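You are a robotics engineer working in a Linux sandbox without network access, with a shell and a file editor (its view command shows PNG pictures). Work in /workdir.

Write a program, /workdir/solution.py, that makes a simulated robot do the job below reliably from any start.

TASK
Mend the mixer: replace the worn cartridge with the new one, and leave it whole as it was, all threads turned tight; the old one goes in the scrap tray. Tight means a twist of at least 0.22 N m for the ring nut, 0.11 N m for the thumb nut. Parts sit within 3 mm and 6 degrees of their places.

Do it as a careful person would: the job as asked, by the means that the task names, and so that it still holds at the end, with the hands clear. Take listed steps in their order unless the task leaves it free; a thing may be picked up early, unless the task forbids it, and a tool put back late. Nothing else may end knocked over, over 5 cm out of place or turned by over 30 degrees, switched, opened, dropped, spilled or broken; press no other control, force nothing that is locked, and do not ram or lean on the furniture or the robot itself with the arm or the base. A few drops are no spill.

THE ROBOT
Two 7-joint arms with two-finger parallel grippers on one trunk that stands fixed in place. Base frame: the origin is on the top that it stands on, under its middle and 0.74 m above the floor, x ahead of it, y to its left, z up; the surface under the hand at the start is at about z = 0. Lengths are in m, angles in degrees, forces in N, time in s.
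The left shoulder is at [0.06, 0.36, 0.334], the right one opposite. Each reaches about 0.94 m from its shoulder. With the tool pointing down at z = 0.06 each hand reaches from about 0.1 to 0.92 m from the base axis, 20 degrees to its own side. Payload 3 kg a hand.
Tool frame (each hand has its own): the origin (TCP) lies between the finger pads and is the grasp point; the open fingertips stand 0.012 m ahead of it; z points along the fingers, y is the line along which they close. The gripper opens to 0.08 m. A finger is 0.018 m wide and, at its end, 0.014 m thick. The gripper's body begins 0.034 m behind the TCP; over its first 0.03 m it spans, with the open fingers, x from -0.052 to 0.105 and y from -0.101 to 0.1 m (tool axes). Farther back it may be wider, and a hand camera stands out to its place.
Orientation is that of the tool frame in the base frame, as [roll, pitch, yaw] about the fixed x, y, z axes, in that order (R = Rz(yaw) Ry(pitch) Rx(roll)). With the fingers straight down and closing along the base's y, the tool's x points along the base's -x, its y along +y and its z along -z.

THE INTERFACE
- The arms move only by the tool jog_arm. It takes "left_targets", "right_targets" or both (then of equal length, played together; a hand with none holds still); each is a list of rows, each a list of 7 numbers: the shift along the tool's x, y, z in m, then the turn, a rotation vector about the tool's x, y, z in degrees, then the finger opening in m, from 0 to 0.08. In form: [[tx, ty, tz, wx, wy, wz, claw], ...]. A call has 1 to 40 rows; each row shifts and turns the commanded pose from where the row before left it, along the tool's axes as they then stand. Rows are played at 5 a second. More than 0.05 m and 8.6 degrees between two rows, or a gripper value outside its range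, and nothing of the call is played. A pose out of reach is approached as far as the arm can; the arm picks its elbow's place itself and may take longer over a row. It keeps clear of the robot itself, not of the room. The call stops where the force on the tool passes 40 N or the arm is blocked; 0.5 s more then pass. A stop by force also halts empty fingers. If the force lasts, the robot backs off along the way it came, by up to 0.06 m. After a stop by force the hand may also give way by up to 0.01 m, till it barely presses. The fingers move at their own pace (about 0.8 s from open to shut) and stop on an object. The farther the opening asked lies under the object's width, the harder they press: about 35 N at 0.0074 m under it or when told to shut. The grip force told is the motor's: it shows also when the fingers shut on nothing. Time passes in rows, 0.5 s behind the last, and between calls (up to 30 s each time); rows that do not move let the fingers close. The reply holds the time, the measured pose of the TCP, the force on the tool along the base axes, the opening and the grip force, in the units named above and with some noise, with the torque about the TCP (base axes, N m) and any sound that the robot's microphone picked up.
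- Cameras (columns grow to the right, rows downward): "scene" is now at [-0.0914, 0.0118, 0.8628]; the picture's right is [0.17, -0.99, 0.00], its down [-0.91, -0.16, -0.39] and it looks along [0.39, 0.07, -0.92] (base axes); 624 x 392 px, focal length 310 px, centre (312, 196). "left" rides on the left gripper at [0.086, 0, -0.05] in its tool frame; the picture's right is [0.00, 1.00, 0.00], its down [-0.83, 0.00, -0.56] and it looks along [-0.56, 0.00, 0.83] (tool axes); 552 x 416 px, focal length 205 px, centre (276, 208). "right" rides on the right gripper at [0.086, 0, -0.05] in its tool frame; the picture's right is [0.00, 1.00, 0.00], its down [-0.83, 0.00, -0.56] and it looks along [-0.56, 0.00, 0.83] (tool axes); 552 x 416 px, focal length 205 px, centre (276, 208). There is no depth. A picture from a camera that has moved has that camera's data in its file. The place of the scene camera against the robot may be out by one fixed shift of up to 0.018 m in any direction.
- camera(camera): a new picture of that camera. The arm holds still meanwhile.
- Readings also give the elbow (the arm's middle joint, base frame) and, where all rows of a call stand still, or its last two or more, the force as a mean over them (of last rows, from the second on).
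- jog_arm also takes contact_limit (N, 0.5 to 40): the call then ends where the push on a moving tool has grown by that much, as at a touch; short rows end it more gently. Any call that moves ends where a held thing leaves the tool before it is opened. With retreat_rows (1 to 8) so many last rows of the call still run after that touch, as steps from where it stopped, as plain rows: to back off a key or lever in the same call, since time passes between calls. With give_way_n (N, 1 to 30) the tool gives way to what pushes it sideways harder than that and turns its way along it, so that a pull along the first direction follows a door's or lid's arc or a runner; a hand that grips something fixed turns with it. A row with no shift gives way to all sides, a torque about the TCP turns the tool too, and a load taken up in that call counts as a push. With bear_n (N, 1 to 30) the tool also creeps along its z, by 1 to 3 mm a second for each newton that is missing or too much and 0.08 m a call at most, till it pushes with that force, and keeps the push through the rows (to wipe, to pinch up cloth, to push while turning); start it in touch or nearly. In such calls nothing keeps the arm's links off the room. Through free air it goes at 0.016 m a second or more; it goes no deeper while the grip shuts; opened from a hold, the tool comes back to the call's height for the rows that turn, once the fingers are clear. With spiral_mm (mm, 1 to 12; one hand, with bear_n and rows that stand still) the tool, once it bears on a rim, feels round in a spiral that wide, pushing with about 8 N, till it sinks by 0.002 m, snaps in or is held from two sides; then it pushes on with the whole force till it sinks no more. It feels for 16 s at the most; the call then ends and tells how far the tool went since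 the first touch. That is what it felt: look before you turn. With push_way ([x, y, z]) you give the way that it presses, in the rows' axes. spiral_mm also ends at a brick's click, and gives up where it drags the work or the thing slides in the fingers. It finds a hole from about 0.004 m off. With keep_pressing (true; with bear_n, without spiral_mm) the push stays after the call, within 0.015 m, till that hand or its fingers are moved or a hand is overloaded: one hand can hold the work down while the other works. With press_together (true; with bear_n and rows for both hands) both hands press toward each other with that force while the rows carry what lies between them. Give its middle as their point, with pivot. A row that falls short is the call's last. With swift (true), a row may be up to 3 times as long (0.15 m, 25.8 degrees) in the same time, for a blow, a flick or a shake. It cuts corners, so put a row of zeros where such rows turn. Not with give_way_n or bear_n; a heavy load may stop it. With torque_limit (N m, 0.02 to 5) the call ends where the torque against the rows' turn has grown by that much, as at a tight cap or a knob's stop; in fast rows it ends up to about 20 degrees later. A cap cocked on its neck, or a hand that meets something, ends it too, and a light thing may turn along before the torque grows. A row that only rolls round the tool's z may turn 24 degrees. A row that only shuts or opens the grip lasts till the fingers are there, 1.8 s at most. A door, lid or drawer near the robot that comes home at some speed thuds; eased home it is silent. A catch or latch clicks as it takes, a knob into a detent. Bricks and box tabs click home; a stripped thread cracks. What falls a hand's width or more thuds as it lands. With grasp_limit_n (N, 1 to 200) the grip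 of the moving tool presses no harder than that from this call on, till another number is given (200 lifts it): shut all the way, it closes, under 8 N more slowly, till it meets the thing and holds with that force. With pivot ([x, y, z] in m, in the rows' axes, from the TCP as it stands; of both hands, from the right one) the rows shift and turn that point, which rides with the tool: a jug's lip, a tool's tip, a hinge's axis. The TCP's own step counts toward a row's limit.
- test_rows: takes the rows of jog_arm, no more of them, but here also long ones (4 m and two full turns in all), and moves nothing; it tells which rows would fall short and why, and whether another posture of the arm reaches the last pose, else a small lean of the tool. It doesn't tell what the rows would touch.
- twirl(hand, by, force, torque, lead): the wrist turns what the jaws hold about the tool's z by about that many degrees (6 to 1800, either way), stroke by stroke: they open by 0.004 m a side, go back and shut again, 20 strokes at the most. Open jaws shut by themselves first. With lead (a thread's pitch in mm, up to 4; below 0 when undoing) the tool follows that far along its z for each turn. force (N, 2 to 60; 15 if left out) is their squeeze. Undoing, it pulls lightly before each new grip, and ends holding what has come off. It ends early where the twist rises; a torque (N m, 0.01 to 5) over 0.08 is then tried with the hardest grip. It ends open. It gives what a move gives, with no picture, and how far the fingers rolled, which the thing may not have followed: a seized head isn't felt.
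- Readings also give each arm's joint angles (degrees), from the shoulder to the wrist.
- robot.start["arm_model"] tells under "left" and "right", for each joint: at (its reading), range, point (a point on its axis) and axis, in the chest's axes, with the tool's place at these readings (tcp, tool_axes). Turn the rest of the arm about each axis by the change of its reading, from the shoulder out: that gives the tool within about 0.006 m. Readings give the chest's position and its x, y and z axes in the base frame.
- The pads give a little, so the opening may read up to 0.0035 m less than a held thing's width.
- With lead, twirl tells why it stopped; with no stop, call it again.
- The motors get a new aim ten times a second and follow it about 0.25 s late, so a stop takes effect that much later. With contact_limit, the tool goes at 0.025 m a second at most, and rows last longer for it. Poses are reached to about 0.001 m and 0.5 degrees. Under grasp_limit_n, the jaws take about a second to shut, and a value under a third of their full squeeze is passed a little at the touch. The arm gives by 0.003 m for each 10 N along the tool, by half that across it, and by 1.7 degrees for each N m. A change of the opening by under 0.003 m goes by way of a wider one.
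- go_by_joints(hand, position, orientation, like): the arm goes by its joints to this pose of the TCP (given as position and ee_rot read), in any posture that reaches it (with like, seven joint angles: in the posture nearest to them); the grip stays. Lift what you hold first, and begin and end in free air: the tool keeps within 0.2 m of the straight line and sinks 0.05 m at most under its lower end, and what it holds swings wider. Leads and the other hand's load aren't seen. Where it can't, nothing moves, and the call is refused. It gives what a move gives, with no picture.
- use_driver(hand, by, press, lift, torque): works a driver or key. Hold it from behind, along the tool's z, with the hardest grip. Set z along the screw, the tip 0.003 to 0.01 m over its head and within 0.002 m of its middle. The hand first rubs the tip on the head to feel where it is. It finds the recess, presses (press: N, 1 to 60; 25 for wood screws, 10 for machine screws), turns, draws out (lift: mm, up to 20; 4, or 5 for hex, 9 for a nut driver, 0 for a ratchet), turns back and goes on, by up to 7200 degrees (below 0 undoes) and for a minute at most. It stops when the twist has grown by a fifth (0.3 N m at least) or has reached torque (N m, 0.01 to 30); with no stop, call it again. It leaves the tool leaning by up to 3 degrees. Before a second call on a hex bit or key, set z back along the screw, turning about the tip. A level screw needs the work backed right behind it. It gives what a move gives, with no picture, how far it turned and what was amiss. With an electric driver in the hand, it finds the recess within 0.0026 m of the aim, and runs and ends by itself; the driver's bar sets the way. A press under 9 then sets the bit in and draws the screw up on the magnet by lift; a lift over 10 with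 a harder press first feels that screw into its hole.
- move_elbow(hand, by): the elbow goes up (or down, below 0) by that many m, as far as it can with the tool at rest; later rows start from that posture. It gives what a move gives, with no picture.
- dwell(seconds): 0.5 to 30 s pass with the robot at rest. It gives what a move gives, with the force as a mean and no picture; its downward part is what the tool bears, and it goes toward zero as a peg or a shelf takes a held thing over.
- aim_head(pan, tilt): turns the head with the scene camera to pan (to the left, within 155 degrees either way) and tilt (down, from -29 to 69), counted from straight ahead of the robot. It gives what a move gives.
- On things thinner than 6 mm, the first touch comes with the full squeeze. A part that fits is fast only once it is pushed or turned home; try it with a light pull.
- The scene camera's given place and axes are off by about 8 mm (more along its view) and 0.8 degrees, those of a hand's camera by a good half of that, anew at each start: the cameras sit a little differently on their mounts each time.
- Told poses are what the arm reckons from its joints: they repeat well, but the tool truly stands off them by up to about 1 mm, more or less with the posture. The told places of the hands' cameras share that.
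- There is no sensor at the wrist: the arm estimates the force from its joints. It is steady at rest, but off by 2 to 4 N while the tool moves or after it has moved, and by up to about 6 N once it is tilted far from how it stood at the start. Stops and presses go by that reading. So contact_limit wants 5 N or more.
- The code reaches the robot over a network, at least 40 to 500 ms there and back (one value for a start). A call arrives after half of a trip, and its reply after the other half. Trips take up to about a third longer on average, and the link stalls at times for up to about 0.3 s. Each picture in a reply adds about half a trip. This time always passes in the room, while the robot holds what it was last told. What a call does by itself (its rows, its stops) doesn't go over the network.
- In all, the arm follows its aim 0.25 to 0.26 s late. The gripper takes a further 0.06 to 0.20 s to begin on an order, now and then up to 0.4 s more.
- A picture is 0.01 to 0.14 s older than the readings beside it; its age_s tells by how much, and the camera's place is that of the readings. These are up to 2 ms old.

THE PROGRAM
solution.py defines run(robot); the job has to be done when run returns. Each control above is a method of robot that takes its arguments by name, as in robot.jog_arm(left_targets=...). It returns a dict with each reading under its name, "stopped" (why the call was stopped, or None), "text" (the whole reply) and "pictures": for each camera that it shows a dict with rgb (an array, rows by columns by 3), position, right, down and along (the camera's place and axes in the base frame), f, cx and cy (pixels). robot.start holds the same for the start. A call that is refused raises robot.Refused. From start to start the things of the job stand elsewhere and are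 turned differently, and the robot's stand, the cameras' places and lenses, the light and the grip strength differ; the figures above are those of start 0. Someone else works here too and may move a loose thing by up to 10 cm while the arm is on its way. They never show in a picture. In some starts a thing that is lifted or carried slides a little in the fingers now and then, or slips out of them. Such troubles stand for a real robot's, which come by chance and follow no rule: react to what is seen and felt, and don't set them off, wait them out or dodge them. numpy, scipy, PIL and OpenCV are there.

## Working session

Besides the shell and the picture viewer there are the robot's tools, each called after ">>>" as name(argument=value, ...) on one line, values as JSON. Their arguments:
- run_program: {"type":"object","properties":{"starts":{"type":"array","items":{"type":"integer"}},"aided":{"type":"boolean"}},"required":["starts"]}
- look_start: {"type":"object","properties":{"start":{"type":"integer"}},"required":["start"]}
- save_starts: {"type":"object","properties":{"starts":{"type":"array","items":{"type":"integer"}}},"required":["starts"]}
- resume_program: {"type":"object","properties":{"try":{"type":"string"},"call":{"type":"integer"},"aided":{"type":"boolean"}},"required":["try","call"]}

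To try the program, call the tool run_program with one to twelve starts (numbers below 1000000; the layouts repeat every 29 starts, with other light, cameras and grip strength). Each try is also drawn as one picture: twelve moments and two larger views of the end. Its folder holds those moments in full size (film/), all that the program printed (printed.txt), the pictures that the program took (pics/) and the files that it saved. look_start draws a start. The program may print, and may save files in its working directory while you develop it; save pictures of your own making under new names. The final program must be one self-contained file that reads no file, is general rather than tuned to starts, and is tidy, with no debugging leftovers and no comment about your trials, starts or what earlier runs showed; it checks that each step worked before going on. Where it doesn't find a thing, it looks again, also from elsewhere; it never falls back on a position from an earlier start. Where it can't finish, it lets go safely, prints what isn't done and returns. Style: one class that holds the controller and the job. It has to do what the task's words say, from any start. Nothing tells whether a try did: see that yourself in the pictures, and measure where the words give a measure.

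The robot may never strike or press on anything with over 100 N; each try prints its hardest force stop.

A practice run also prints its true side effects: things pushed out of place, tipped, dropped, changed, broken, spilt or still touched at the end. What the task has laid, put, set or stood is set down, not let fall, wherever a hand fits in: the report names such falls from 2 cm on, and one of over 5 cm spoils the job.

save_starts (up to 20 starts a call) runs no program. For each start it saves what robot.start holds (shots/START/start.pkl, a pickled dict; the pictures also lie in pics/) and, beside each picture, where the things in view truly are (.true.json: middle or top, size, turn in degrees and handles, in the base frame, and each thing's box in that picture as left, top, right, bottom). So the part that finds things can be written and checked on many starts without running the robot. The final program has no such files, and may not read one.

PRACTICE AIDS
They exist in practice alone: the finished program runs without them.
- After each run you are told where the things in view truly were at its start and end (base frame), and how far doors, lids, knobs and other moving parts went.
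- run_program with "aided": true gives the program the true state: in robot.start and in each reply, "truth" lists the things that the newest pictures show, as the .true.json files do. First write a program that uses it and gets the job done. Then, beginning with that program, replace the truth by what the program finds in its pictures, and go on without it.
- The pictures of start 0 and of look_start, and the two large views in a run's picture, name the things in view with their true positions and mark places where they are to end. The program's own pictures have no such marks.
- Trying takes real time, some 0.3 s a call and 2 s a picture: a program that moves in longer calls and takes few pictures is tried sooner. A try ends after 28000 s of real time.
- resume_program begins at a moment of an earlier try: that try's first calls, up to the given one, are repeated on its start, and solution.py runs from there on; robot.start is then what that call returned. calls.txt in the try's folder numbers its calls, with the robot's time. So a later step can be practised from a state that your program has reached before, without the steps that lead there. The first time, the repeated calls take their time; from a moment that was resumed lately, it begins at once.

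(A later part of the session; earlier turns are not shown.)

>>> run_program(starts=[100,101,102,103,104,105,106,107,108,109,110,111])

```text
start 100: the program ran to its end; ended at 1439 s after 553 calls; force stops 1, the hardest at 40 N; side effects: none; picture: runs/045_start100/film.png
truly, at the start (base frame, m): new cartridge middle [0.197, 0.091, 0.04], turned -84.0 degrees; dome cover middle [0.322, 0.23, 0.123], turned -90.0 degrees; mixer handle middle [0.289, 0.23, 0.156], turned -90.0 degrees; thumb nut middle [0.322, 0.23, 0.174], turned -90.0 degrees; scrap top [0.352, -0.011, 0.004], turned 167.0 degrees; leaflet middle [0.562, 0.349, 0.133], turned -93.0 degrees; scrap tray middle [0.352, -0.011, 0.014], turned 167.0 degrees
truly, at the end (base frame, m): dome cover middle [0.322, 0.23, 0.123], turned -96.0 degrees; mixer handle middle [0.289, 0.23, 0.156], turned -90.0 degrees; thumb nut middle [0.322, 0.23, 0.174], turned -45.0 degrees; worn cartridge middle [0.354, -0.01, 0.044], turned -89.0 degrees; scrap top [0.352, -0.011, 0.004], turned 167.0 degrees; leaflet middle [0.562, 0.349, 0.133], turned -93.0 degrees; scrap tray middle [0.352, -0.011, 0.014], turned 167.0 degrees
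Trouble: the handle slipped out of the fingers.
Trouble: the handle lies out of reach.
Trouble: the handle lies out of reach.
The mixer is mended.

start 101: the program ran to its end; ended at 969 s after 393 calls; force stops 0; side effects: none; picture: runs/045_start101/film.png
truly, at the start (base frame, m): new cartridge middle [0.362, 0.006, 0.04], turned 154.0 degrees; dome cover middle [0.322, 0.13, 0.123], turned -90.0 degrees; mixer handle middle [0.289, 0.13, 0.156], turned -90.0 degrees; thumb nut middle [0.322, 0.13, 0.174], turned -90.0 degrees; scrap top [0.414, -0.147, 0.004], turned -95.0 degrees; leaflet middle [0.565, 0.237, 0.133], turned -94.0 degrees; scrap tray middle [0.414, -0.147, 0.014], turned -95.0 degrees
truly, at the end (base frame, m): new cartridge middle [0.322, 0.13, 0.133], turned 94.0 degrees; dome cover middle [0.322, 0.13, 0.123], turned -79.0 degrees; mixer handle middle [0.289, 0.13, 0.156], turned -90.0 degrees; thumb nut middle [0.322, 0.13, 0.174], turned -87.0 degrees; worn cartridge middle [0.428, -0.223, 0.044], turned 31.0 degrees; scrap top [0.427, -0.223, 0.004], turned -89.0 degrees; leaflet middle [0.565, 0.237, 0.133], turned -94.0 degrees
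The mixer is mended.

start 102: the program ran to its end; ended at 980 s after 405 calls; force stops 0; side effects: none; picture: runs/045_start102/film.png
truly, at the start (base frame, m): new cartridge middle [0.131, 0.122, 0.04], turned 62.0 degrees; dome cover middle [0.372, 0.23, 0.123], turned -90.0 degrees; mixer handle middle [0.339, 0.23, 0.156], turned -90.0 degrees; thumb nut middle [0.372, 0.23, 0.174], turned -90.0 degrees; scrap top [0.475, -0.042, 0.004], turned -83.0 degrees; leaflet middle [0.603, 0.359, 0.133], turned -86.0 degrees; scrap tray middle [0.475, -0.042, 0.014], turned -83.0 degrees
truly, at the end (base frame, m): dome cover middle [0.372, 0.23, 0.123], turned -84.0 degrees; mixer handle middle [0.339, 0.23, 0.156], turned -90.0 degrees; thumb nut middle [0.372, 0.23, 0.174], turned -28.0 degrees; worn cartridge middle [0.477, -0.041, 0.044], turned -90.0 degrees; scrap top [0.475, -0.042, 0.004], turned -83.0 degrees; leaflet middle [0.603, 0.359, 0.133], turned -86.0 degrees; scrap tray middle [0.475, -0.042, 0.014], turned -83.0 degrees
The mixer is mended.

start 103: the program ran to its end; ended at 1332 s after 524 calls; force stops 0; side effects: none; picture: runs/045_start103/film.png
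truly, at the start (base frame, m): new cartridge middle [0.17, 0.01, 0.04], turned -126.0 degrees; dome cover middle [0.322, 0.13, 0.123], turned -90.0 degrees; mixer handle middle [0.289, 0.13, 0.156], turned -90.0 degrees; thumb nut middle [0.322, 0.13, 0.174], turned -90.0 degrees; scrap top [0.379, -0.012, 0.004], turned 89.0 degrees; leaflet middle [0.599, 0.026, 0.133], turned -96.0 degrees; scrap tray middle [0.379, -0.012, 0.014], turned 89.0 degrees
truly, at the end (base frame, m): new cartridge middle [0.322, 0.13, 0.133], turned 45.0 degrees; dome cover middle [0.322, 0.13, 0.123], turned -90.0 degrees; mixer handle middle [0.289, 0.13, 0.156], turned -89.0 degrees; thumb nut middle [0.322, 0.13, 0.174], turned -85.0 degrees; worn cartridge middle [0.377, -0.008, 0.044], turned -12.0 degrees; scrap top [0.379, -0.012, 0.004], turned 89.0 degrees; scrap tray middle [0.379, -0.012, 0.014], turned 89.0 degrees; leaflet middle [0.599, 0.026, 0.133], turned -96.0 degrees
Trouble: the worn cartridge slipped out of the fingers.
Trouble: the new cartridge slipped out of the fingers.
Trouble: the new cartridge slipped out of the fingers.
Trouble: the handle slipped out of the fingers.
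The mixer is mended.

start 104: the program ran to its end; ended at 935 s after 379 calls; force stops 1, the hardest at 40 N; side effects: none; picture: runs/045_start104/film.png
truly, at the start (base frame, m): new cartridge middle [0.222, -0.006, 0.04], turned 119.0 degrees; dome cover middle [0.372, 0.18, 0.123], turned -90.0 degrees; mixer handle middle [0.339, 0.18, 0.156], turned -90.0 degrees; thumb nut middle [0.372, 0.18, 0.174], turned -90.0 degrees; scrap top [0.427, -0.19, 0.004], turned -113.0 degrees; leaflet middle [0.621, 0.31, 0.133], turned -77.0 degrees; scrap tray middle [0.427, -0.19, 0.014], turned -113.0 degrees
truly, at the end (base frame, m): dome cover middle [0.372, 0.18, 0.123], turned -91.0 degrees; mixer handle middle [0.339, 0.18, 0.156], turned -90.0 degrees; thumb nut middle [0.372, 0.18, 0.174], turned -62.0 degrees; worn cartridge middle [0.428, -0.19, 0.044], turned -90.0 degrees; scrap top [0.427, -0.19, 0.004], turned -113.0 degrees; leaflet middle [0.621, 0.31, 0.133], turned -77.0 degrees
The mixer is mended.

start 105: the program ran to its end; ended at 931 s after 375 calls; force stops 0; side effects: none; picture: runs/045_start105/film.png
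truly, at the start (base frame, m): new cartridge middle [0.238, 0.106, 0.04], turned -157.0 degrees; dome cover middle [0.372, 0.18, 0.123], turned -90.0 degrees; mixer handle middle [0.339, 0.18, 0.156], turned -90.0 degrees; thumb nut middle [0.372, 0.18, 0.174], turned -90.0 degrees; scrap top [0.231, -0.063, 0.004], turned 55.0 degrees; leaflet middle [0.581, 0.267, 0.133], turned -89.0 degrees
truly, at the end (base frame, m): dome cover middle [0.372, 0.18, 0.123], turned -90.0 degrees; mixer handle middle [0.339, 0.18, 0.156], turned -90.0 degrees; thumb nut middle [0.372, 0.18, 0.174], turned -63.0 degrees; worn cartridge middle [0.234, -0.062, 0.044], turned -89.0 degrees; scrap top [0.231, -0.063, 0.004], turned 55.0 degrees; leaflet middle [0.581, 0.267, 0.133], turned -89.0 degrees; scrap tray middle [0.231, -0.063, 0.014], turned 55.0 degrees
The mixer is mended.

start 106: the program ran to its end; ended at 289 s after 127 calls; force stops 2, the hardest at 40 N; side effects: none; picture: runs/045_start106/film.png
truly, at the start (base frame, m): new cartridge middle [0.249, 0.033, 0.04], turned -144.0 degrees; dome cover middle [0.272, 0.18, 0.123], turned -90.0 degrees; mixer handle middle [0.239, 0.18, 0.156], turned -90.0 degrees; thumb nut middle [0.272, 0.18, 0.174], turned -90.0 degrees; scrap top [0.208, -0.109, 0.004], turned -120.0 degrees; leaflet middle [0.472, 0.297, 0.133], turned -95.0 degrees
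truly, at the end (base frame, m): new cartridge middle [0.249, 0.033, 0.04], turned -144.0 degrees; dome cover middle [0.272, 0.18, 0.123], turned -90.0 degrees; mixer handle middle [0.476, -0.181, 0.013], turned -89.0 degrees; thumb nut middle [0.42, -0.061, 0.009], turned -49.0 degrees; worn cartridge middle [0.272, 0.18, 0.133], turned -90.0 degrees; scrap top [0.208, -0.109, 0.004], turned -120.0 degrees
Trouble: something is in the way under the handle.
Trouble: something is in the way under the handle.
Trouble: something is in the way under the handle.
Trouble: something is in the way under the handle.
Trouble: something is in the way under the handle.
Trouble: something is in the way under the handle.
Giving up: 6 attempts failed. Not done: take off the handle; take off the dome cover; take off the ring nut; take off the worn cartridge; fit the new cartridge; fit the ring nut; fit the dome cover; fit the handle; fit the thumb nut; leave the worn cartridge in the tray.
Trouble: something is in the way under the handle.

start 107: the program ran to its end; ended at 999 s after 401 calls; force stops 0; side effects: none; picture: runs/045_start107/film.png
truly, at the start (base frame, m): new cartridge middle [0.112, 0.021, 0.04], turned -38.0 degrees; dome cover middle [0.322, 0.18, 0.123], turned -90.0 degrees; mixer handle middle [0.289, 0.18, 0.156], turned -90.0 degrees; thumb nut middle [0.322, 0.18, 0.174], turned -90.0 degrees; scrap top [0.308, -0.191, 0.004], turned -56.0 degrees; leaflet middle [0.551, 0.172, 0.133], turned -104.0 degrees
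truly, at the end (base frame, m): dome cover middle [0.322, 0.18, 0.123], turned -60.0 degrees; mixer handle middle [0.289, 0.18, 0.156], turned -90.0 degrees; thumb nut middle [0.322, 0.18, 0.174], turned -88.0 degrees; worn cartridge middle [0.327, -0.161, 0.044], turned -90.0 degrees; scrap top [0.308, -0.191, 0.004], turned -56.0 degrees; leaflet middle [0.551, 0.172, 0.133], turned -104.0 degrees
Trouble: the ring nut is no longer where it was.
The mixer is mended.

start 108: the program ran to its end; ended at 927 s after 376 calls; force stops 0; side effects: none; picture: runs/045_start108/film.png
truly, at the start (base frame, m): new cartridge middle [0.355, 0.004, 0.04], turned -77.0 degrees; dome cover middle [0.372, 0.13, 0.123], turned -90.0 degrees; mixer handle middle [0.339, 0.13, 0.156], turned -90.0 degrees; thumb nut middle [0.372, 0.13, 0.174], turned -90.0 degrees; scrap top [0.244, -0.15, 0.004], turned -77.0 degrees; leaflet middle [0.572, 0.165, 0.133], turned -85.0 degrees
truly, at the end (base frame, m): new cartridge middle [0.372, 0.13, 0.133], turned -137.0 degrees; dome cover middle [0.372, 0.13, 0.123], turned -89.0 degrees; mixer handle middle [0.339, 0.13, 0.156], turned -90.0 degrees; thumb nut middle [0.372, 0.13, 0.174], turned -93.0 degrees; worn cartridge middle [0.276, -0.141, 0.044], turned -60.0 degrees; scrap top [0.244, -0.15, 0.004], turned -77.0 degrees; leaflet middle [0.572, 0.165, 0.133], turned -85.0 degrees
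The mixer is mended.

start 109: the program ran to its end; ended at 993 s after 439 calls; force stops 0; side effects: none; picture: runs/045_start109/film.png
truly, at the start (base frame, m): new cartridge middle [0.241, -0.083, 0.04], turned -13.0 degrees; dome cover middle [0.372, 0.08, 0.123], turned -90.0 degrees; mixer handle middle [0.339, 0.08, 0.156], turned -90.0 degrees; thumb nut middle [0.372, 0.08, 0.174], turned -90.0 degrees; scrap top [0.43, -0.105, 0.004], turned -14.0 degrees; leaflet middle [0.647, 0.063, 0.133], turned -84.0 degrees; scrap tray middle [0.43, -0.105, 0.014], turned -14.0 degrees
truly, at the end (base frame, m): dome cover middle [0.372, 0.08, 0.123], turned -90.0 degrees; mixer handle middle [0.339, 0.08, 0.156], turned -90.0 degrees; thumb nut middle [0.372, 0.08, 0.174], turned -76.0 degrees; worn cartridge middle [0.432, -0.104, 0.044], turned -90.0 degrees; scrap top [0.43, -0.105, 0.004], turned -14.0 degrees; leaflet middle [0.647, 0.063, 0.133], turned -84.0 degrees; scrap tray middle [0.43, -0.105, 0.014], turned -14.0 degrees
The mixer is mended.

start 110: the program ran to its end; ended at 978 s after 403 calls; force stops 0; side effects: none; picture: runs/045_start110/film.png
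truly, at the start (base frame, m): new cartridge middle [0.194, 0.011, 0.04], turned -60.0 degrees; dome cover middle [0.372, 0.18, 0.123], turned -90.0 degrees; mixer handle middle [0.339, 0.18, 0.156], turned -90.0 degrees; thumb nut middle [0.372, 0.18, 0.174], turned -90.0 degrees; scrap top [0.414, -0.09, 0.004], turned -89.0 degrees; scrap tray middle [0.414, -0.09, 0.014], turned -89.0 degrees; leaflet middle [0.589, 0.333, 0.133], turned -81.0 degrees
truly, at the end (base frame, m): dome cover middle [0.372, 0.18, 0.123], turned -79.0 degrees; mixer handle middle [0.339, 0.18, 0.156], turned -90.0 degrees; thumb nut middle [0.372, 0.18, 0.174], turned -106.0 degrees; worn cartridge middle [0.415, -0.089, 0.044], turned -89.0 degrees; scrap top [0.414, -0.09, 0.004], turned -89.0 degrees; leaflet middle [0.589, 0.333, 0.133], turned -81.0 degrees; scrap tray middle [0.414, -0.09, 0.014], turned -89.0 degrees
Trouble: the thumb nut is no longer where it was.
The mixer is mended.

start 111: the program ran to its end; ended at 990 s after 395 calls; force stops 0; side effects: none; picture: runs/045_start111/film.png
truly, at the start (base frame, m): new cartridge middle [0.306, 0.14, 0.04], turned -77.0 degrees; dome cover middle [0.322, 0.03, 0.123], turned -90.0 degrees; mixer handle middle [0.289, 0.03, 0.156], turned -90.0 degrees; thumb nut middle [0.322, 0.03, 0.174], turned -90.0 degrees; scrap top [0.326, -0.185, 0.004], turned -49.0 degrees; leaflet middle [0.584, 0.023, 0.133], turned -92.0 degrees; scrap tray middle [0.326, -0.185, 0.014], turned -49.0 degrees
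truly, at the end (base frame, m): new cartridge middle [0.322, 0.029, 0.133], turned -128.0 degrees; dome cover middle [0.322, 0.03, 0.123], turned -90.0 degrees; mixer handle middle [0.341, 0.002, 0.153], turned 35.0 degrees; thumb nut middle [0.322, 0.03, 0.174], turned -87.0 degrees; worn cartridge middle [0.341, -0.174, 0.044], turned -90.0 degrees; scrap top [0.326, -0.185, 0.004], turned -49.0 degrees; leaflet middle [0.584, 0.023, 0.133], turned -92.0 degrees; scrap tray middle [0.326, -0.185, 0.014], turned -49.0 degrees
The mixer is mended.
```

View /workdir/runs/045_start111/film.png

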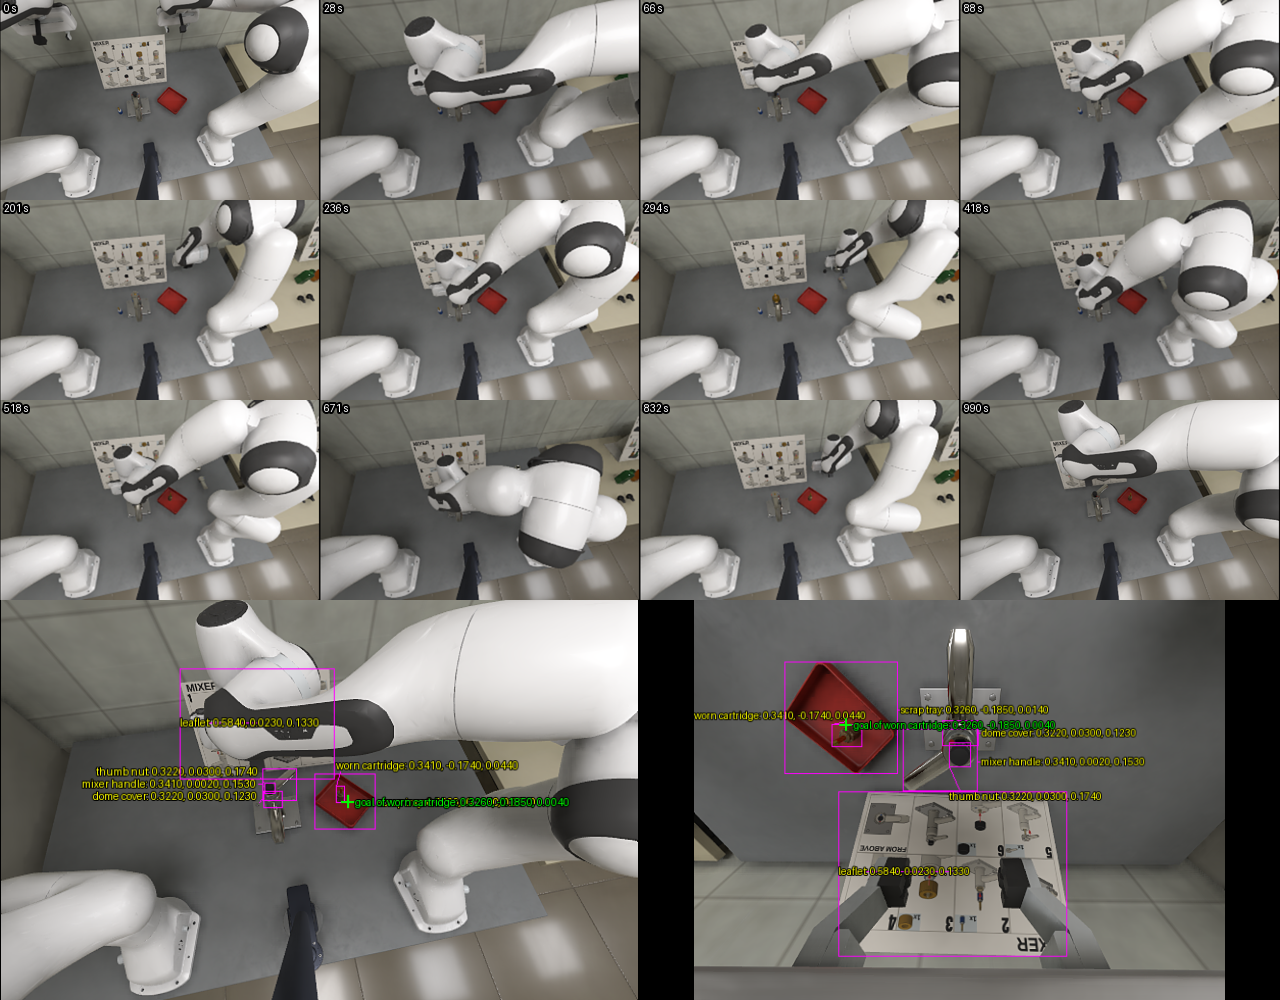

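View /workdir/runs/045_start106/film.png

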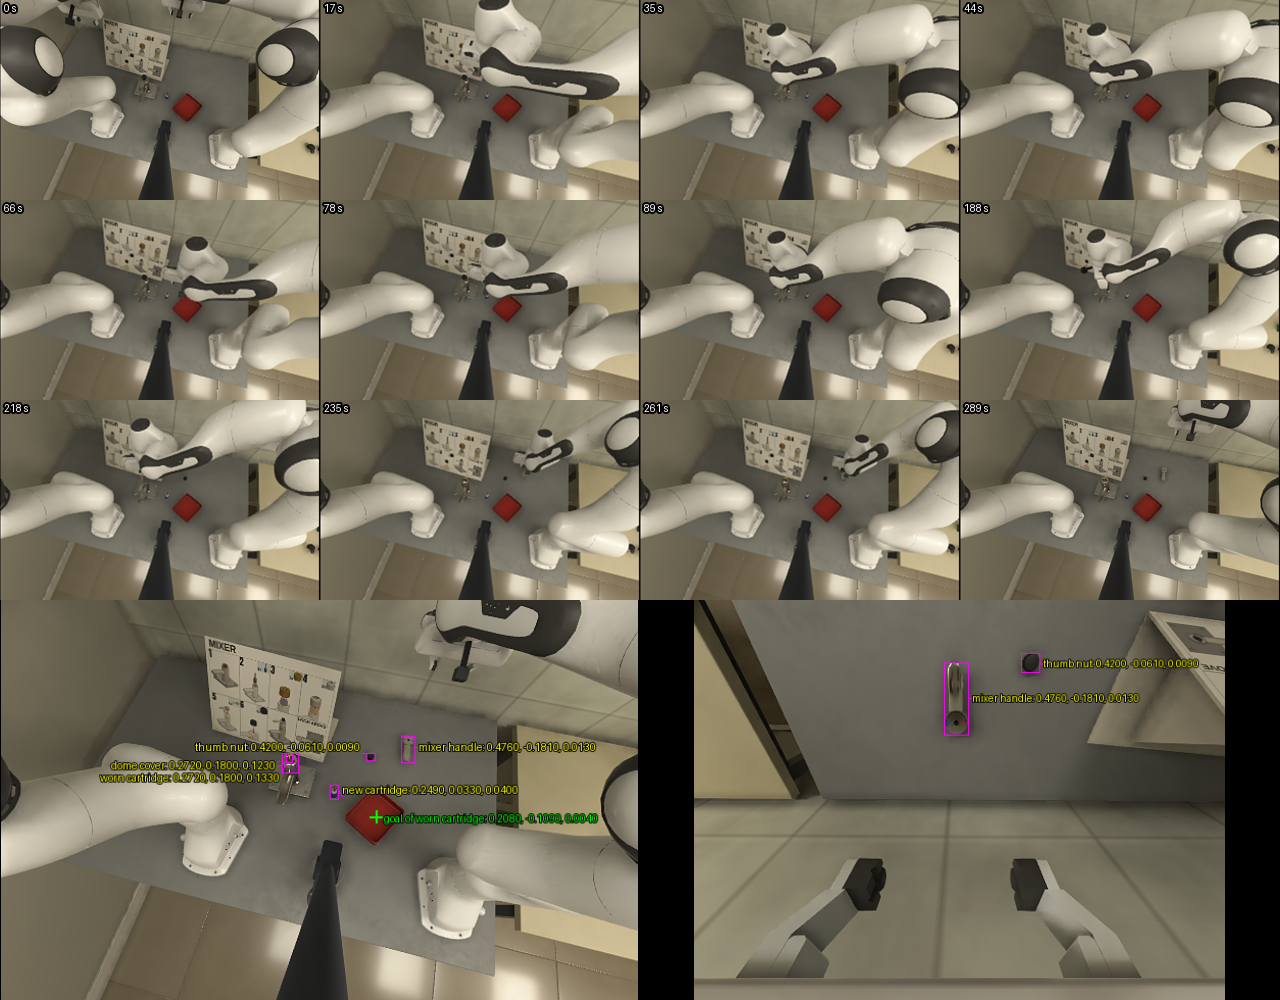

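```bash
cd /workdir; sed -n 120,520p solution.py
```

```text
    """The picture with its maps: direction and strength of edges (sharp and blurred), and each paint."""
    rgb = picture['rgb'].astype(np.float32)
    root = cv2.GaussianBlur(2 * np.sqrt(rgb / np.median(rgb) + 0.02), (0, 0), 0.8)
    gx, gy = (cv2.Sobel(root, -1, *d, scale=1 / 8) for d in ((1, 0), (0, 1)))
    xx, yy, xy = (gx * gx).mean(2), (gy * gy).mean(2), (gx * gy).mean(2)
    edges = np.dstack([xx - yy, 2 * xy]) / (cv2.dilate(xx + yy, np.ones((3, 3))) + 0.02 ** 2)[..., None]
    log = np.log(cv2.GaussianBlur(rgb, (0, 0), 0.7) + 10)
    colour = np.dstack([log.mean(2), log[..., 0] - log[..., 1], log[..., 2] - log[..., 1]])
    colour -= np.median(colour[::4, ::4], (0, 1))
    paints = {paint: np.clip(np.minimum(colour - low, high - colour).min(2) / 0.1 + 0.5, 0, 1).astype(np.float32)
              for paint, (low, high) in PAINTS.items()}
    paints[CHROME] = np.maximum(paints[CHROME], paints[RED] / 2)  # it mirrors the tray
    return {'edges': edges, 'blurred': cv2.GaussianBlur(edges, (0, 0), 1.5), 'paints': paints,
            'eye': np.array(picture['position']), 'axes': np.array([picture[k] for k in ('right', 'down', 'along')]).T,
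            'f': picture['f'], 'centre': np.array([picture['cx'], picture['cy']])}


def remounted(view, mount):
    """The view with its camera shifted, turned and zoomed by the seven numbers of mount."""
    return {**view, 'eye': view['eye'] + view['axes'] @ mount[:3], 'f': view['f'] * (1 + mount[6]),
            'axes': view['axes'] @ Rotation.from_rotvec(mount[3:6]).as_matrix()}


def project(view, points):
    q = (points - view['eye']) @ view['axes']
    return q[..., :2] / np.maximum(q[..., 2:], 0.005) * view['f'] + view['centre']


def shows(view, point, share=0.9):
    """Whether the point lies within that share of the picture."""
    return np.abs(project(view, point) / view['centre'] - 1).max() < share


def sample(image, pixels):
    return cv2.remap(image, pixels.astype(np.float32), None, cv2.INTER_LINEAR)


def facing(view, shape, R, p):
    """The edges and the patches of a shape that show from the camera, turned by R."""
    ray = unit((view['eye'] - p) @ R - shape[:, :3])
    a, b = (np.einsum('ij,ij->i', shape[:, i:i + 3], ray) for i in (6, 9))
    kind = shape[:, 12]
    edges = np.where(kind == HOLE, a > 0.25, (a * b < 0) | (a > 0) & (kind == SHARP))
    return moved(shape[edges], R), moved(shape[(a > 0) & (kind > PLAIN)], R)


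def edge_fit(view, edges, places, layer='edges', sectors=6):
    """How well the picture's edges run along the shape's on all its sides, for each place."""
    a, b = (project(view, places.mean(0) + edges[:, :3] + half * edges[:, 3:6]) for half in (-0.5, 0.5))
    tx, ty = unit(b - a).T
    m = sample(view[layer], project(view, places[:, None] + edges[:, :3]))
    along = np.maximum(m[..., 0] * (ty * ty - tx * tx) - m[..., 1] * 2 * tx * ty, -0.1)
    weight = np.linalg.norm(b - a, axis=1) * np.where(edges[:, 12] == HOLE, 2, 1) + 1e-9
    order = np.argsort(np.arctan2(*(a - a.mean(0)).T))
    share = weight[order] * sectors / weight.sum()
    members = (np.cumsum(share) - share / 2).astype(int)[:, None] == np.arange(sectors)
    sides = along[:, order] @ (members * share[:, None])
    return np.sqrt(np.maximum(sides, 0) + 0.02).mean(1) ** 2 - 0.02


def paint_fit(view, patches, places):
    """The share of the shape's patches that show their paint, for each place; no main paint may be missing."""
    patches = patches[::len(patches) // 40 + 1 | 1]
    pixels = project(view, places[:, None] + patches[:, :3])
    hits = [sample(view['paints'][paint], pixels[:, patches[:, 12] == paint]) for paint in np.unique(patches[:, 12])]
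    if not hits:
        return np.ones(len(places))
    return np.min([np.hstack(hits).mean(1)] + [5 * hit.mean(1) for hit in hits if hit.shape[1] > len(patches) / 4], 0)


def refine(views, shape, R, p, span, shifts=(X, Y), turns=(), swing=5):
    """The best pose within span along the shifts and some swing degrees round the turns: (score, R, p)."""
    middle = shape[:, :3].mean(0)
    pixel = min(np.linalg.norm(p + R @ middle - view['eye']) / view['f'] for view in views)
    count = int(np.clip(span / pixel, 3, 30))
    for _ in range(7):
        steps = np.linspace(-span, span, 2 * count + 1)
        grid = lattice(*[steps] * len(shifts)) @ np.array(shifts)
        turned = [R] + [spin(axis, angle) @ R for axis in turns for angle in (-swing, swing)]
        poses = [(T, p + (R - T) @ middle) for T in turned]
        fits = [sum(edge_fit(view, facing(view, shape, T, q)[0], q + grid) for view in views) for T, q in poses]
        best = int(np.argmax([fit.max() for fit in fits]))
        R, p = poses[best][0], poses[best][1] + grid[fits[best].argmax()]
        span, count, swing = 0.6 * min(span, 3.3 * pixel), 2, 0.6 * swing
    paint = np.mean([paint_fit(view, facing(view, shape, R, p)[1], p[None]) for view in views])
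    return fits[best].max() / len(views) * paint, R, p


def masked(view, solids, outlines):
    """The view with the edges of known things dimmed: all within the hull of solids, the hull alone of outlines."""
    dimmed = np.zeros(view['edges'].shape[:2], np.uint8)
    for number, cloud in enumerate(solids + outlines):
        cloud = cloud[(cloud - view['eye']) @ view['axes'][:, 2] > 0.02]
        if len(cloud):
            hull = cv2.convexHull(project(view, cloud).round().astype(np.int32))
            cv2.polylines(dimmed, [hull], True, 1, 5)
            if number < len(solids):
                cv2.fillConvexPoly(dimmed, hull, 1)
    edges = view['edges'] / (1 + dimmed[..., None])
    return {**view, 'edges': edges, 'blurred': cv2.GaussianBlur(edges, (0, 0), 1.5)}


def sweep(view, shape, R, places):
    """The best of the places for the shape turned by R: (rough score, R, p)."""
    edges, patches = facing(view, shape, R, places[len(places) // 2])
    paint = paint_fit(view, patches, places)
    likely = paint > 0.3
    if not likely.any():
        return 0, R, places[0]
    fit = edge_fit(view, edges[::len(edges) // 100 + 1], places[likely], 'blurred') * paint[likely]
    return fit.max(), R, places[likely][fit.argmax()]


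def ranked(hits):
    return sorted(hits, key=lambda hit: -hit[0])


def search(view, shape, rests, centre, reach, floor, keep=8, tile=0.08):
    """Poses of the shape within reach of centre, turned like one of rests and lying on floor(places): best first."""
    found = []
    count = int(np.ceil(2 * reach / tile))
    half = reach / count
    clouds = [shape[:, :3] @ R.T for R in rests]
    feet = [cloud[cloud[:, 2] < cloud[:, 2].min() + 0.0005].mean(0) for cloud in clouds]
    for shift in itertools.product(np.linspace(half - reach, reach - half, count), repeat=2):
        middle = np.r_[centre[:2] + shift, 0]
        middle[2] = np.nan_to_num(floor(middle[None])[0])
        step = 2.5 * np.linalg.norm(middle - view['eye']) / view['f']
        steps = np.linspace(-half, half, int(2 * half / step) + 2)
        grid = middle * [1, 1, 0] + lattice(steps, steps, [0])
        grid = grid[np.isfinite(floor(grid))]
        for R, cloud, foot in zip(rests, clouds, feet) if len(grid) and shows(view, middle, 1.25) else ():
            places = grid - cloud.mean(0)
            places[:, 2] = np.nan_to_num(floor(places + foot)) - foot[2]
            found.append((*sweep(view, shape, R, places), step))
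    return ranked(refine([view], shape, R, p, step, turns=[Z] * (len(rests) > 2))
                  for score, R, p, step in ranked(found)[:keep] if score > 0)


# For each part: the height of its foot when seated, its width, and how far above its foot it is held.
SEAT = {NUT: 0.165, HANDLE: 0.143, DOME: 0.105, RING: 0.1075, WORN: 0.094, NEW: 0.094}
WIDTH = {NUT: 0.0245, HANDLE: 0.0425, DOME: 0.047, RING: 0.04, WORN: 0.008, NEW: 0.008}
HOLD = {NUT: 0.0145, HANDLE: 0.0145, DOME: 0.0355, RING: 0.028, WORN: 0.056, NEW: 0.056}
# Where a part that has fallen is pinched: the point, the axes of the part along which the fingers may close,
# and how many degrees askew it may lie, for closing turns it straight.
PINCHES = {NUT: [(0.008 * Z, Z, 16), (0.008 * Z, X + Y, 16)],
           DOME: [(0.017 * Z - 0.013 * X, Z, 16), (0.017 * Z, X + Y, 16)],
           RING: [(0.012 * Z - 0.01 * X, Z, 16), (0.012 * Z, X + Y, 16)],
           HANDLE: [(0.011 * Z, Z, 16), (0.011 * Z, X + Y, 16), (0.012 * Z - 0.055 * X, Y, 16)]}
PINCHES[WORN] = PINCHES[NEW] = [(0.01 * Z, X + Y, 31), (0.024 * Z, X + Y, 31), (0.058 * Z, X + Y, 46),
                                (0.067 * Z, X + Y, 31)]
# The lean from which a part that is let go still falls back on its foot.
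TIPPING = {NUT: 38, HANDLE: 66, DOME: 33, RING: 38, WORN: 12, NEW: 12}
# For each thread: its pitch in mm, the squeeze, and the twist that it is turned to. Each takes three turns.
THREADS = {NUT: (1.0, 20, 0.22), RING: (1.5, 25, 0.36)}
# The score from which a thing counts as found.
SURE = {NUT: 0.4, HANDLE: 0.33, DOME: 0.34, RING: 0.3, WORN: 0.2, NEW: 0.2, TRAY: 0.45}
STEM_TOP, SOCKET_TOP = 0.173, 0.117
SLACKS = (0.022, 0.009)  # how much wider than a part the fingers open: in the open, and where room is short
LOWEST = 0.1402  # with the TCP any lower, the palm meets the cartridge's stem
CRUISE, CEILING = 0.097, 0.45  # the hand travels above any loose thing, and goes over nothing higher than that
SHOULDER, MIDWAY = np.array([[0.06, -0.36, 0], [0.4, -0.08, 0]])
CAMERA, GAZE = np.array([[0.086, 0, -0.05], [-0.47, 0, 0.88]])  # GAZE: the middle of its view clear of the fingers
WALL = 0.42  # the wall stands so far behind the mixer
TILTS = (0, -15, 15, -30, 30, 50)  # those with which the hand can still reach the table
MARGINS = np.array([0, 0.003, 0.007, 0.014, 0.025])
CELL, CORNER, CELLS = 0.0025, np.array([-0.2, -0.8]), (480, 640)
GROUND = CORNER + CELL * (np.dstack(np.indices(CELLS)) + 0.5)
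# Pillars (x, y to both sides, radius, height) that stand for the head's post and the arms' bases.
ROBOT = ((0, 0, 0.055, 0.13), (-0.04, 0, 0.05, 1), (0.06, 0.36, 0.08, 1), (-0.02, 0.36, 0.085, 0.14),
         (0.02, 0.31, 0.055, 0.02))
PILLARS = [np.array([radius * spin(Z, angle)[:, 0] + [x, side * y, z] for angle in range(0, 360, 20)
                     for z in np.linspace(0, min(height, 0.3), 8)])
           for x, y, radius, height in ROBOT for side in (-1, 1)]
OVERVIEW = np.array([[0.3, -0.1, 0.36, 0, 0], [0.3, 0.1, 0.36, 0, 0], [0.22, 0.05, 0.36, 180, 0],
                     [0.42, 0.15, 0.36, 180, 0], [0.4, -0.1, 0.36, 90, 0], [0.22, 0.15, 0.36, 0, 0]])
TRIES = 6
HEAD = np.vstack([moved(SHAPES[name], p=SEAT[name] * Z) for name in (HANDLE, NUT)])
MIXER = np.vstack([HEAD, SHAPES[PLATE], SHAPES[SPOUT]])


def box(xs, ys, zs, pitch=0.01):
    """Points on the faces of a box."""
    grid = lattice(*(np.linspace(a, b, int(abs(b - a) / pitch) + 2) for a, b in (xs, ys, zs)))
    return grid[((grid == grid.min(0)) | (grid == grid.max(0))).any(1)]


PALM = np.vstack([box((-0.032, 0.032), (-0.101, 0.101), (-0.034, -0.1)),
                  box((-0.053, 0.06), (-0.045, 0.045), (-0.045, -0.1)),
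                  box((0.06, 0.105), (-0.045, 0.045), (-0.055, -0.1)),
                  box((-0.05, 0.05), (-0.05, 0.05), (-0.1, -0.26), 0.02)])
FINGER = np.vstack([box((-0.009, 0.009), (0, 0.014), (0.012, -0.01), 0.005),
                    box((-0.011, 0.011), (0.005, 0.032), (-0.01, -0.034))])
WRIST = box((-0.06, 0.06), (-0.06, 0.06), (-0.07, -0.06), 0.02)


# A pose of the hand is (x, y, z, yaw, tilt). At yaw 0 its camera is on the side of -x; tilt raises the camera.
def frame(pose):
    return spin(Z, pose[3]) @ np.diag([-1, 1, -1]) @ spin(Y, pose[4])


def raised(pose, by):
    return np.add(pose, [0, 0, by, 0, 0])


def fingers(opening):
    return [(FINGER + opening / 2 * Y) * [1, side, 1] for side in (-1, 1)]


def wrapped(degrees):
    return (degrees + 180) % 360 - 180


def heading(vector):
    return np.degrees(np.arctan2(vector[1], vector[0]))


def lean(R):
    return np.degrees(np.arccos(np.clip(R[2, 2], -1, 1)))


def apart(a, b):
    return np.hypot(a[0] - b[0], a[1] - b[1])


def windings(place, yaws):
    """Those yaws, give or take a full turn, that the wrist can take at this place."""
    return [yaw + turn for yaw in yaws for turn in (-360, 0, 360) if -95 < yaw + turn - heading(place - SHOULDER) < 185]


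def strain(pose):
    """How far the wrist is outside the ring round the shoulder in which the arm moves freely."""
    return max(abs(apart(pose[:3] - 0.21 * frame(pose)[:, 2], SHOULDER) - 0.53) - 0.2, 0)


def cells(points):
    return tuple(np.clip((points[:, :2] - CORNER) / CELL, 0, np.subtract(CELLS, 1)).astype(int).T)


def points(name, R, p):
    return SHAPES[name][SHAPES[name][:, 12] != DULL, :3] @ R.T + p


def middle(name, R, p):
    return points(name, R, p).mean(0)


def settled(name, R):
    """The lean at which a part comes to rest that is let go turned by R: 0, 90 or 180."""
    if name == HANDLE and abs(R[2, 1]) < 0.7:
        return 180 * int(lean(R) > (TIPPING[name] if R[2, 0] < 0 else 25))  # it is not to come down on its lever
    return 90 * int(lean(R) > TIPPING[name]) + 90 * int(lean(R) > 180 - TIPPING[name])


def landings(name, grip):
    """The tilts with which a part that is held so can be set down, best first: (cost, tilt, the part's last lean)."""
    cloud, hand, found = points(name, *grip)[::3], np.vstack([PALM, FINGER]), []
    for tilt in range(-30, 91, 5):
        R = frame([0, 0, 0, 0, tilt])
        if (cloud @ R[2]).min() < (hand @ R[2]).min() + 0.005:
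            last = settled(name, R @ grip[0])
            cost = (name != WORN) * last / 90 + abs(lean(R @ grip[0]) - last) / 200 + abs(tilt) / 400
            found.append((cost, tilt, last))
    return sorted(found)


def rests(name):
    """The ways in which a thing can lie on the table."""
    if name in (TRAY, LEAFLET):
        return [spin(Z, yaw) for yaw in (range(0, 180, 8) if name == TRAY else range(-40, 41, 2))]
    if name == HANDLE:
        sides = [LEVEL, spin(X, 180), spin(Y, -6) @ spin(X, 90), spin(Y, -6) @ spin(X, -90)]
        return [spin(Z, yaw) @ side for side in sides for yaw in range(0, 360, 10)]
    lying = [spin(Z, yaw) @ spin(Y, 90) for yaw in range(0, 360, 15)]
    return [LEVEL] + lying + [spin(X, 180)] * (name not in (WORN, NEW))


def leanings(name):
    """The ways in which a part can lie with one side up on another thing."""
    return [R @ spin(axis, angle) for R in rests(name) for axis in (X, Y) for angle in (-20, 20)
            if abs(R[2] @ axis) < 0.5]


class Mender:
    """Replaces the mixer's cartridge with the right arm. A step that fails raises RuntimeError and is tried again."""

    def __init__(self, robot):
        self.robot, self.now = robot, robot.start
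        self.claw = self.opening = 0.08  # the opening now asked for, and the one that frees the part at hand
        self.mount = np.zeros(7)  # correction to the told place of the hand's camera
        self.axis, self.yaw = None, 0.0  # where the mixer stands
        self.things = {}  # name: (R, p) of all that is not in the hand
        self.unsure = set()  # things whose pose is only a guess
        self.misses = []  # places where the thing now sought was looked or felt for in vain
        self.shoves = []  # places toward which it has been pushed
        self.held, self.grip, self.gap = None, None, 0.0  # the part in the hand, its (R, p) in the tool's frame
        self.fixed = np.zeros(CELLS, np.float32)
        self.relief = None
        self.heard = ''
        self.fallen = set()  # parts that slipped out of the fingers and have not been taken up since

    # The arm

    def call(self, control, **arguments):
        """Works a control and returns why it stopped, or ''."""
        try:
            self.now = getattr(self.robot, control)(**arguments)
        except self.robot.Refused as refusal:
            raise RuntimeError(f'{control} was refused: {refusal}')
        stop = self.now['stopped'] or ''
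        self.heard += str(self.now.get('heard') or '')
        if self.held and ('left the tool' in stop or self.now['right_finger_gap'] < self.gap / 2):
            name = self.forget()
            self.things[name] = LEVEL, self.tool()[1] * [1, 1, 0]
            self.unsure.add(name)
            self.fallen.add(name)
            self.call('dwell', seconds=2)
            raise RuntimeError(f'the {name} slipped out of the fingers')
        return stop

    def tool(self):
        R = Rotation.from_euler('xyz', self.now['right_ee_rot'], degrees=True).as_matrix()
        return R, np.array(self.now['right_position'])

    def pose(self):
        R, p = self.tool()
        rough = heading(p - SHOULDER) - self.now['right_joint angles'][6]
        return np.r_[p, rough + wrapped(heading(R[:, 1]) - 90 - rough), np.degrees(np.arctan2(R[2, 0], -R[2, 2]))]

    def rows(self, way, step=0.03, swing=8):
        (R, p), rows = self.tool(), []
        for pose in way:
            shift, turn = pose[:3] - p, Rotation.from_matrix(R.T @ frame(pose)).as_rotvec(degrees=True)
            count = int(max(np.linalg.norm(shift) / step, np.linalg.norm(turn) / swing)) + 1
            rows += [np.r_[spin(turn, -i / count) @ R.T @ shift, turn] / count for i in range(count)]
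            R, p = frame(pose), pose[:3]
        return rows

    def targets(self, rows):
        return [[*map(float, row), self.claw] for row in rows]

    def play(self, rows, **limits):
        for first in range(0, len(rows), 40):
            stop = self.call('jog_arm', right_targets=self.targets(rows[first:first + 40]), **limits)
            if stop:
                return stop
        return ''

    def jaws(self, opening):
        self.claw = float(opening)
        self.play([np.zeros(6)])

    def rise(self, to, step=0.03, **limits):
        """Moves straight up or down to that height and returns why it stopped, or ''."""
        R, p = self.tool()
        count = int(abs(to - p[2]) / step) + 1
        return self.play([np.r_[R[2] * (to - p[2]) / count, 0, 0, 0]] * count, **limits)

    def follow(self, way):
        """Goes through free air along these poses and trims the hand onto the last."""
        still = [np.zeros(6)] * 2
        stop = self.play(self.rows(way) + still)
        for _ in range(2):
            error = np.sum(self.rows(way[-1:]), 0)
            if stop or np.abs(error[:3]).max() < 0.0005 and np.abs(error[3:]).max() < 0.4:
                break
            stop = self.play([0.8 * row for row in self.rows(way[-1:])] + still[1:])
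        if stop or np.linalg.norm(self.tool()[1] - way[-1][:3]) > 0.004:
            raise RuntimeError(f'the hand did not arrive: {stop or "it fell short"}')

    def reaches(self, way):
        way = way[::-(len(way) // 38 + 1)][::-1]
        try:
            reply = self.robot.test_rows(right_targets=self.targets(self.rows(way, 4, 180)))
        except self.robot.Refused:
            return False
        return 'every row is in reach' in reply['text']

    # The room

    def chart(self, things, *clouds):
        """Maps the heights of the things and of any further points, widened by each of the margins."""
        heights = np.zeros(CELLS, np.float32)
        cloud = np.vstack([points(name, *pose) for name, pose in things.items()] + list(clouds))
        np.maximum.at(heights, cells(cloud), cloud[:, 2])
        heights = np.maximum(cv2.morphologyEx(heights, cv2.MORPH_CLOSE, np.ones((9, 9))), self.fixed)
        self.relief = []
        for margin in MARGINS:
            disc = cv2.getStructuringElement(cv2.MORPH_ELLIPSE, (2 * round(margin / CELL) + 1,) * 2)
            self.relief.append(cv2.dilate(heights + np.minimum(heights / 5, float(margin)), disc))
        self.relief = np.array(self.relief)

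    def others(self, name):
        return {other: pose for other, pose in self.things.items() if other != name}

    def wall_off(self, where, height):
        self.fixed[where] = np.maximum(self.fixed[where], height)

    def floor(self, places):
        """The height of the table, plate or tray under the places; NaN where nothing can lie."""
        heights = self.relief[0][cells(places)]
```

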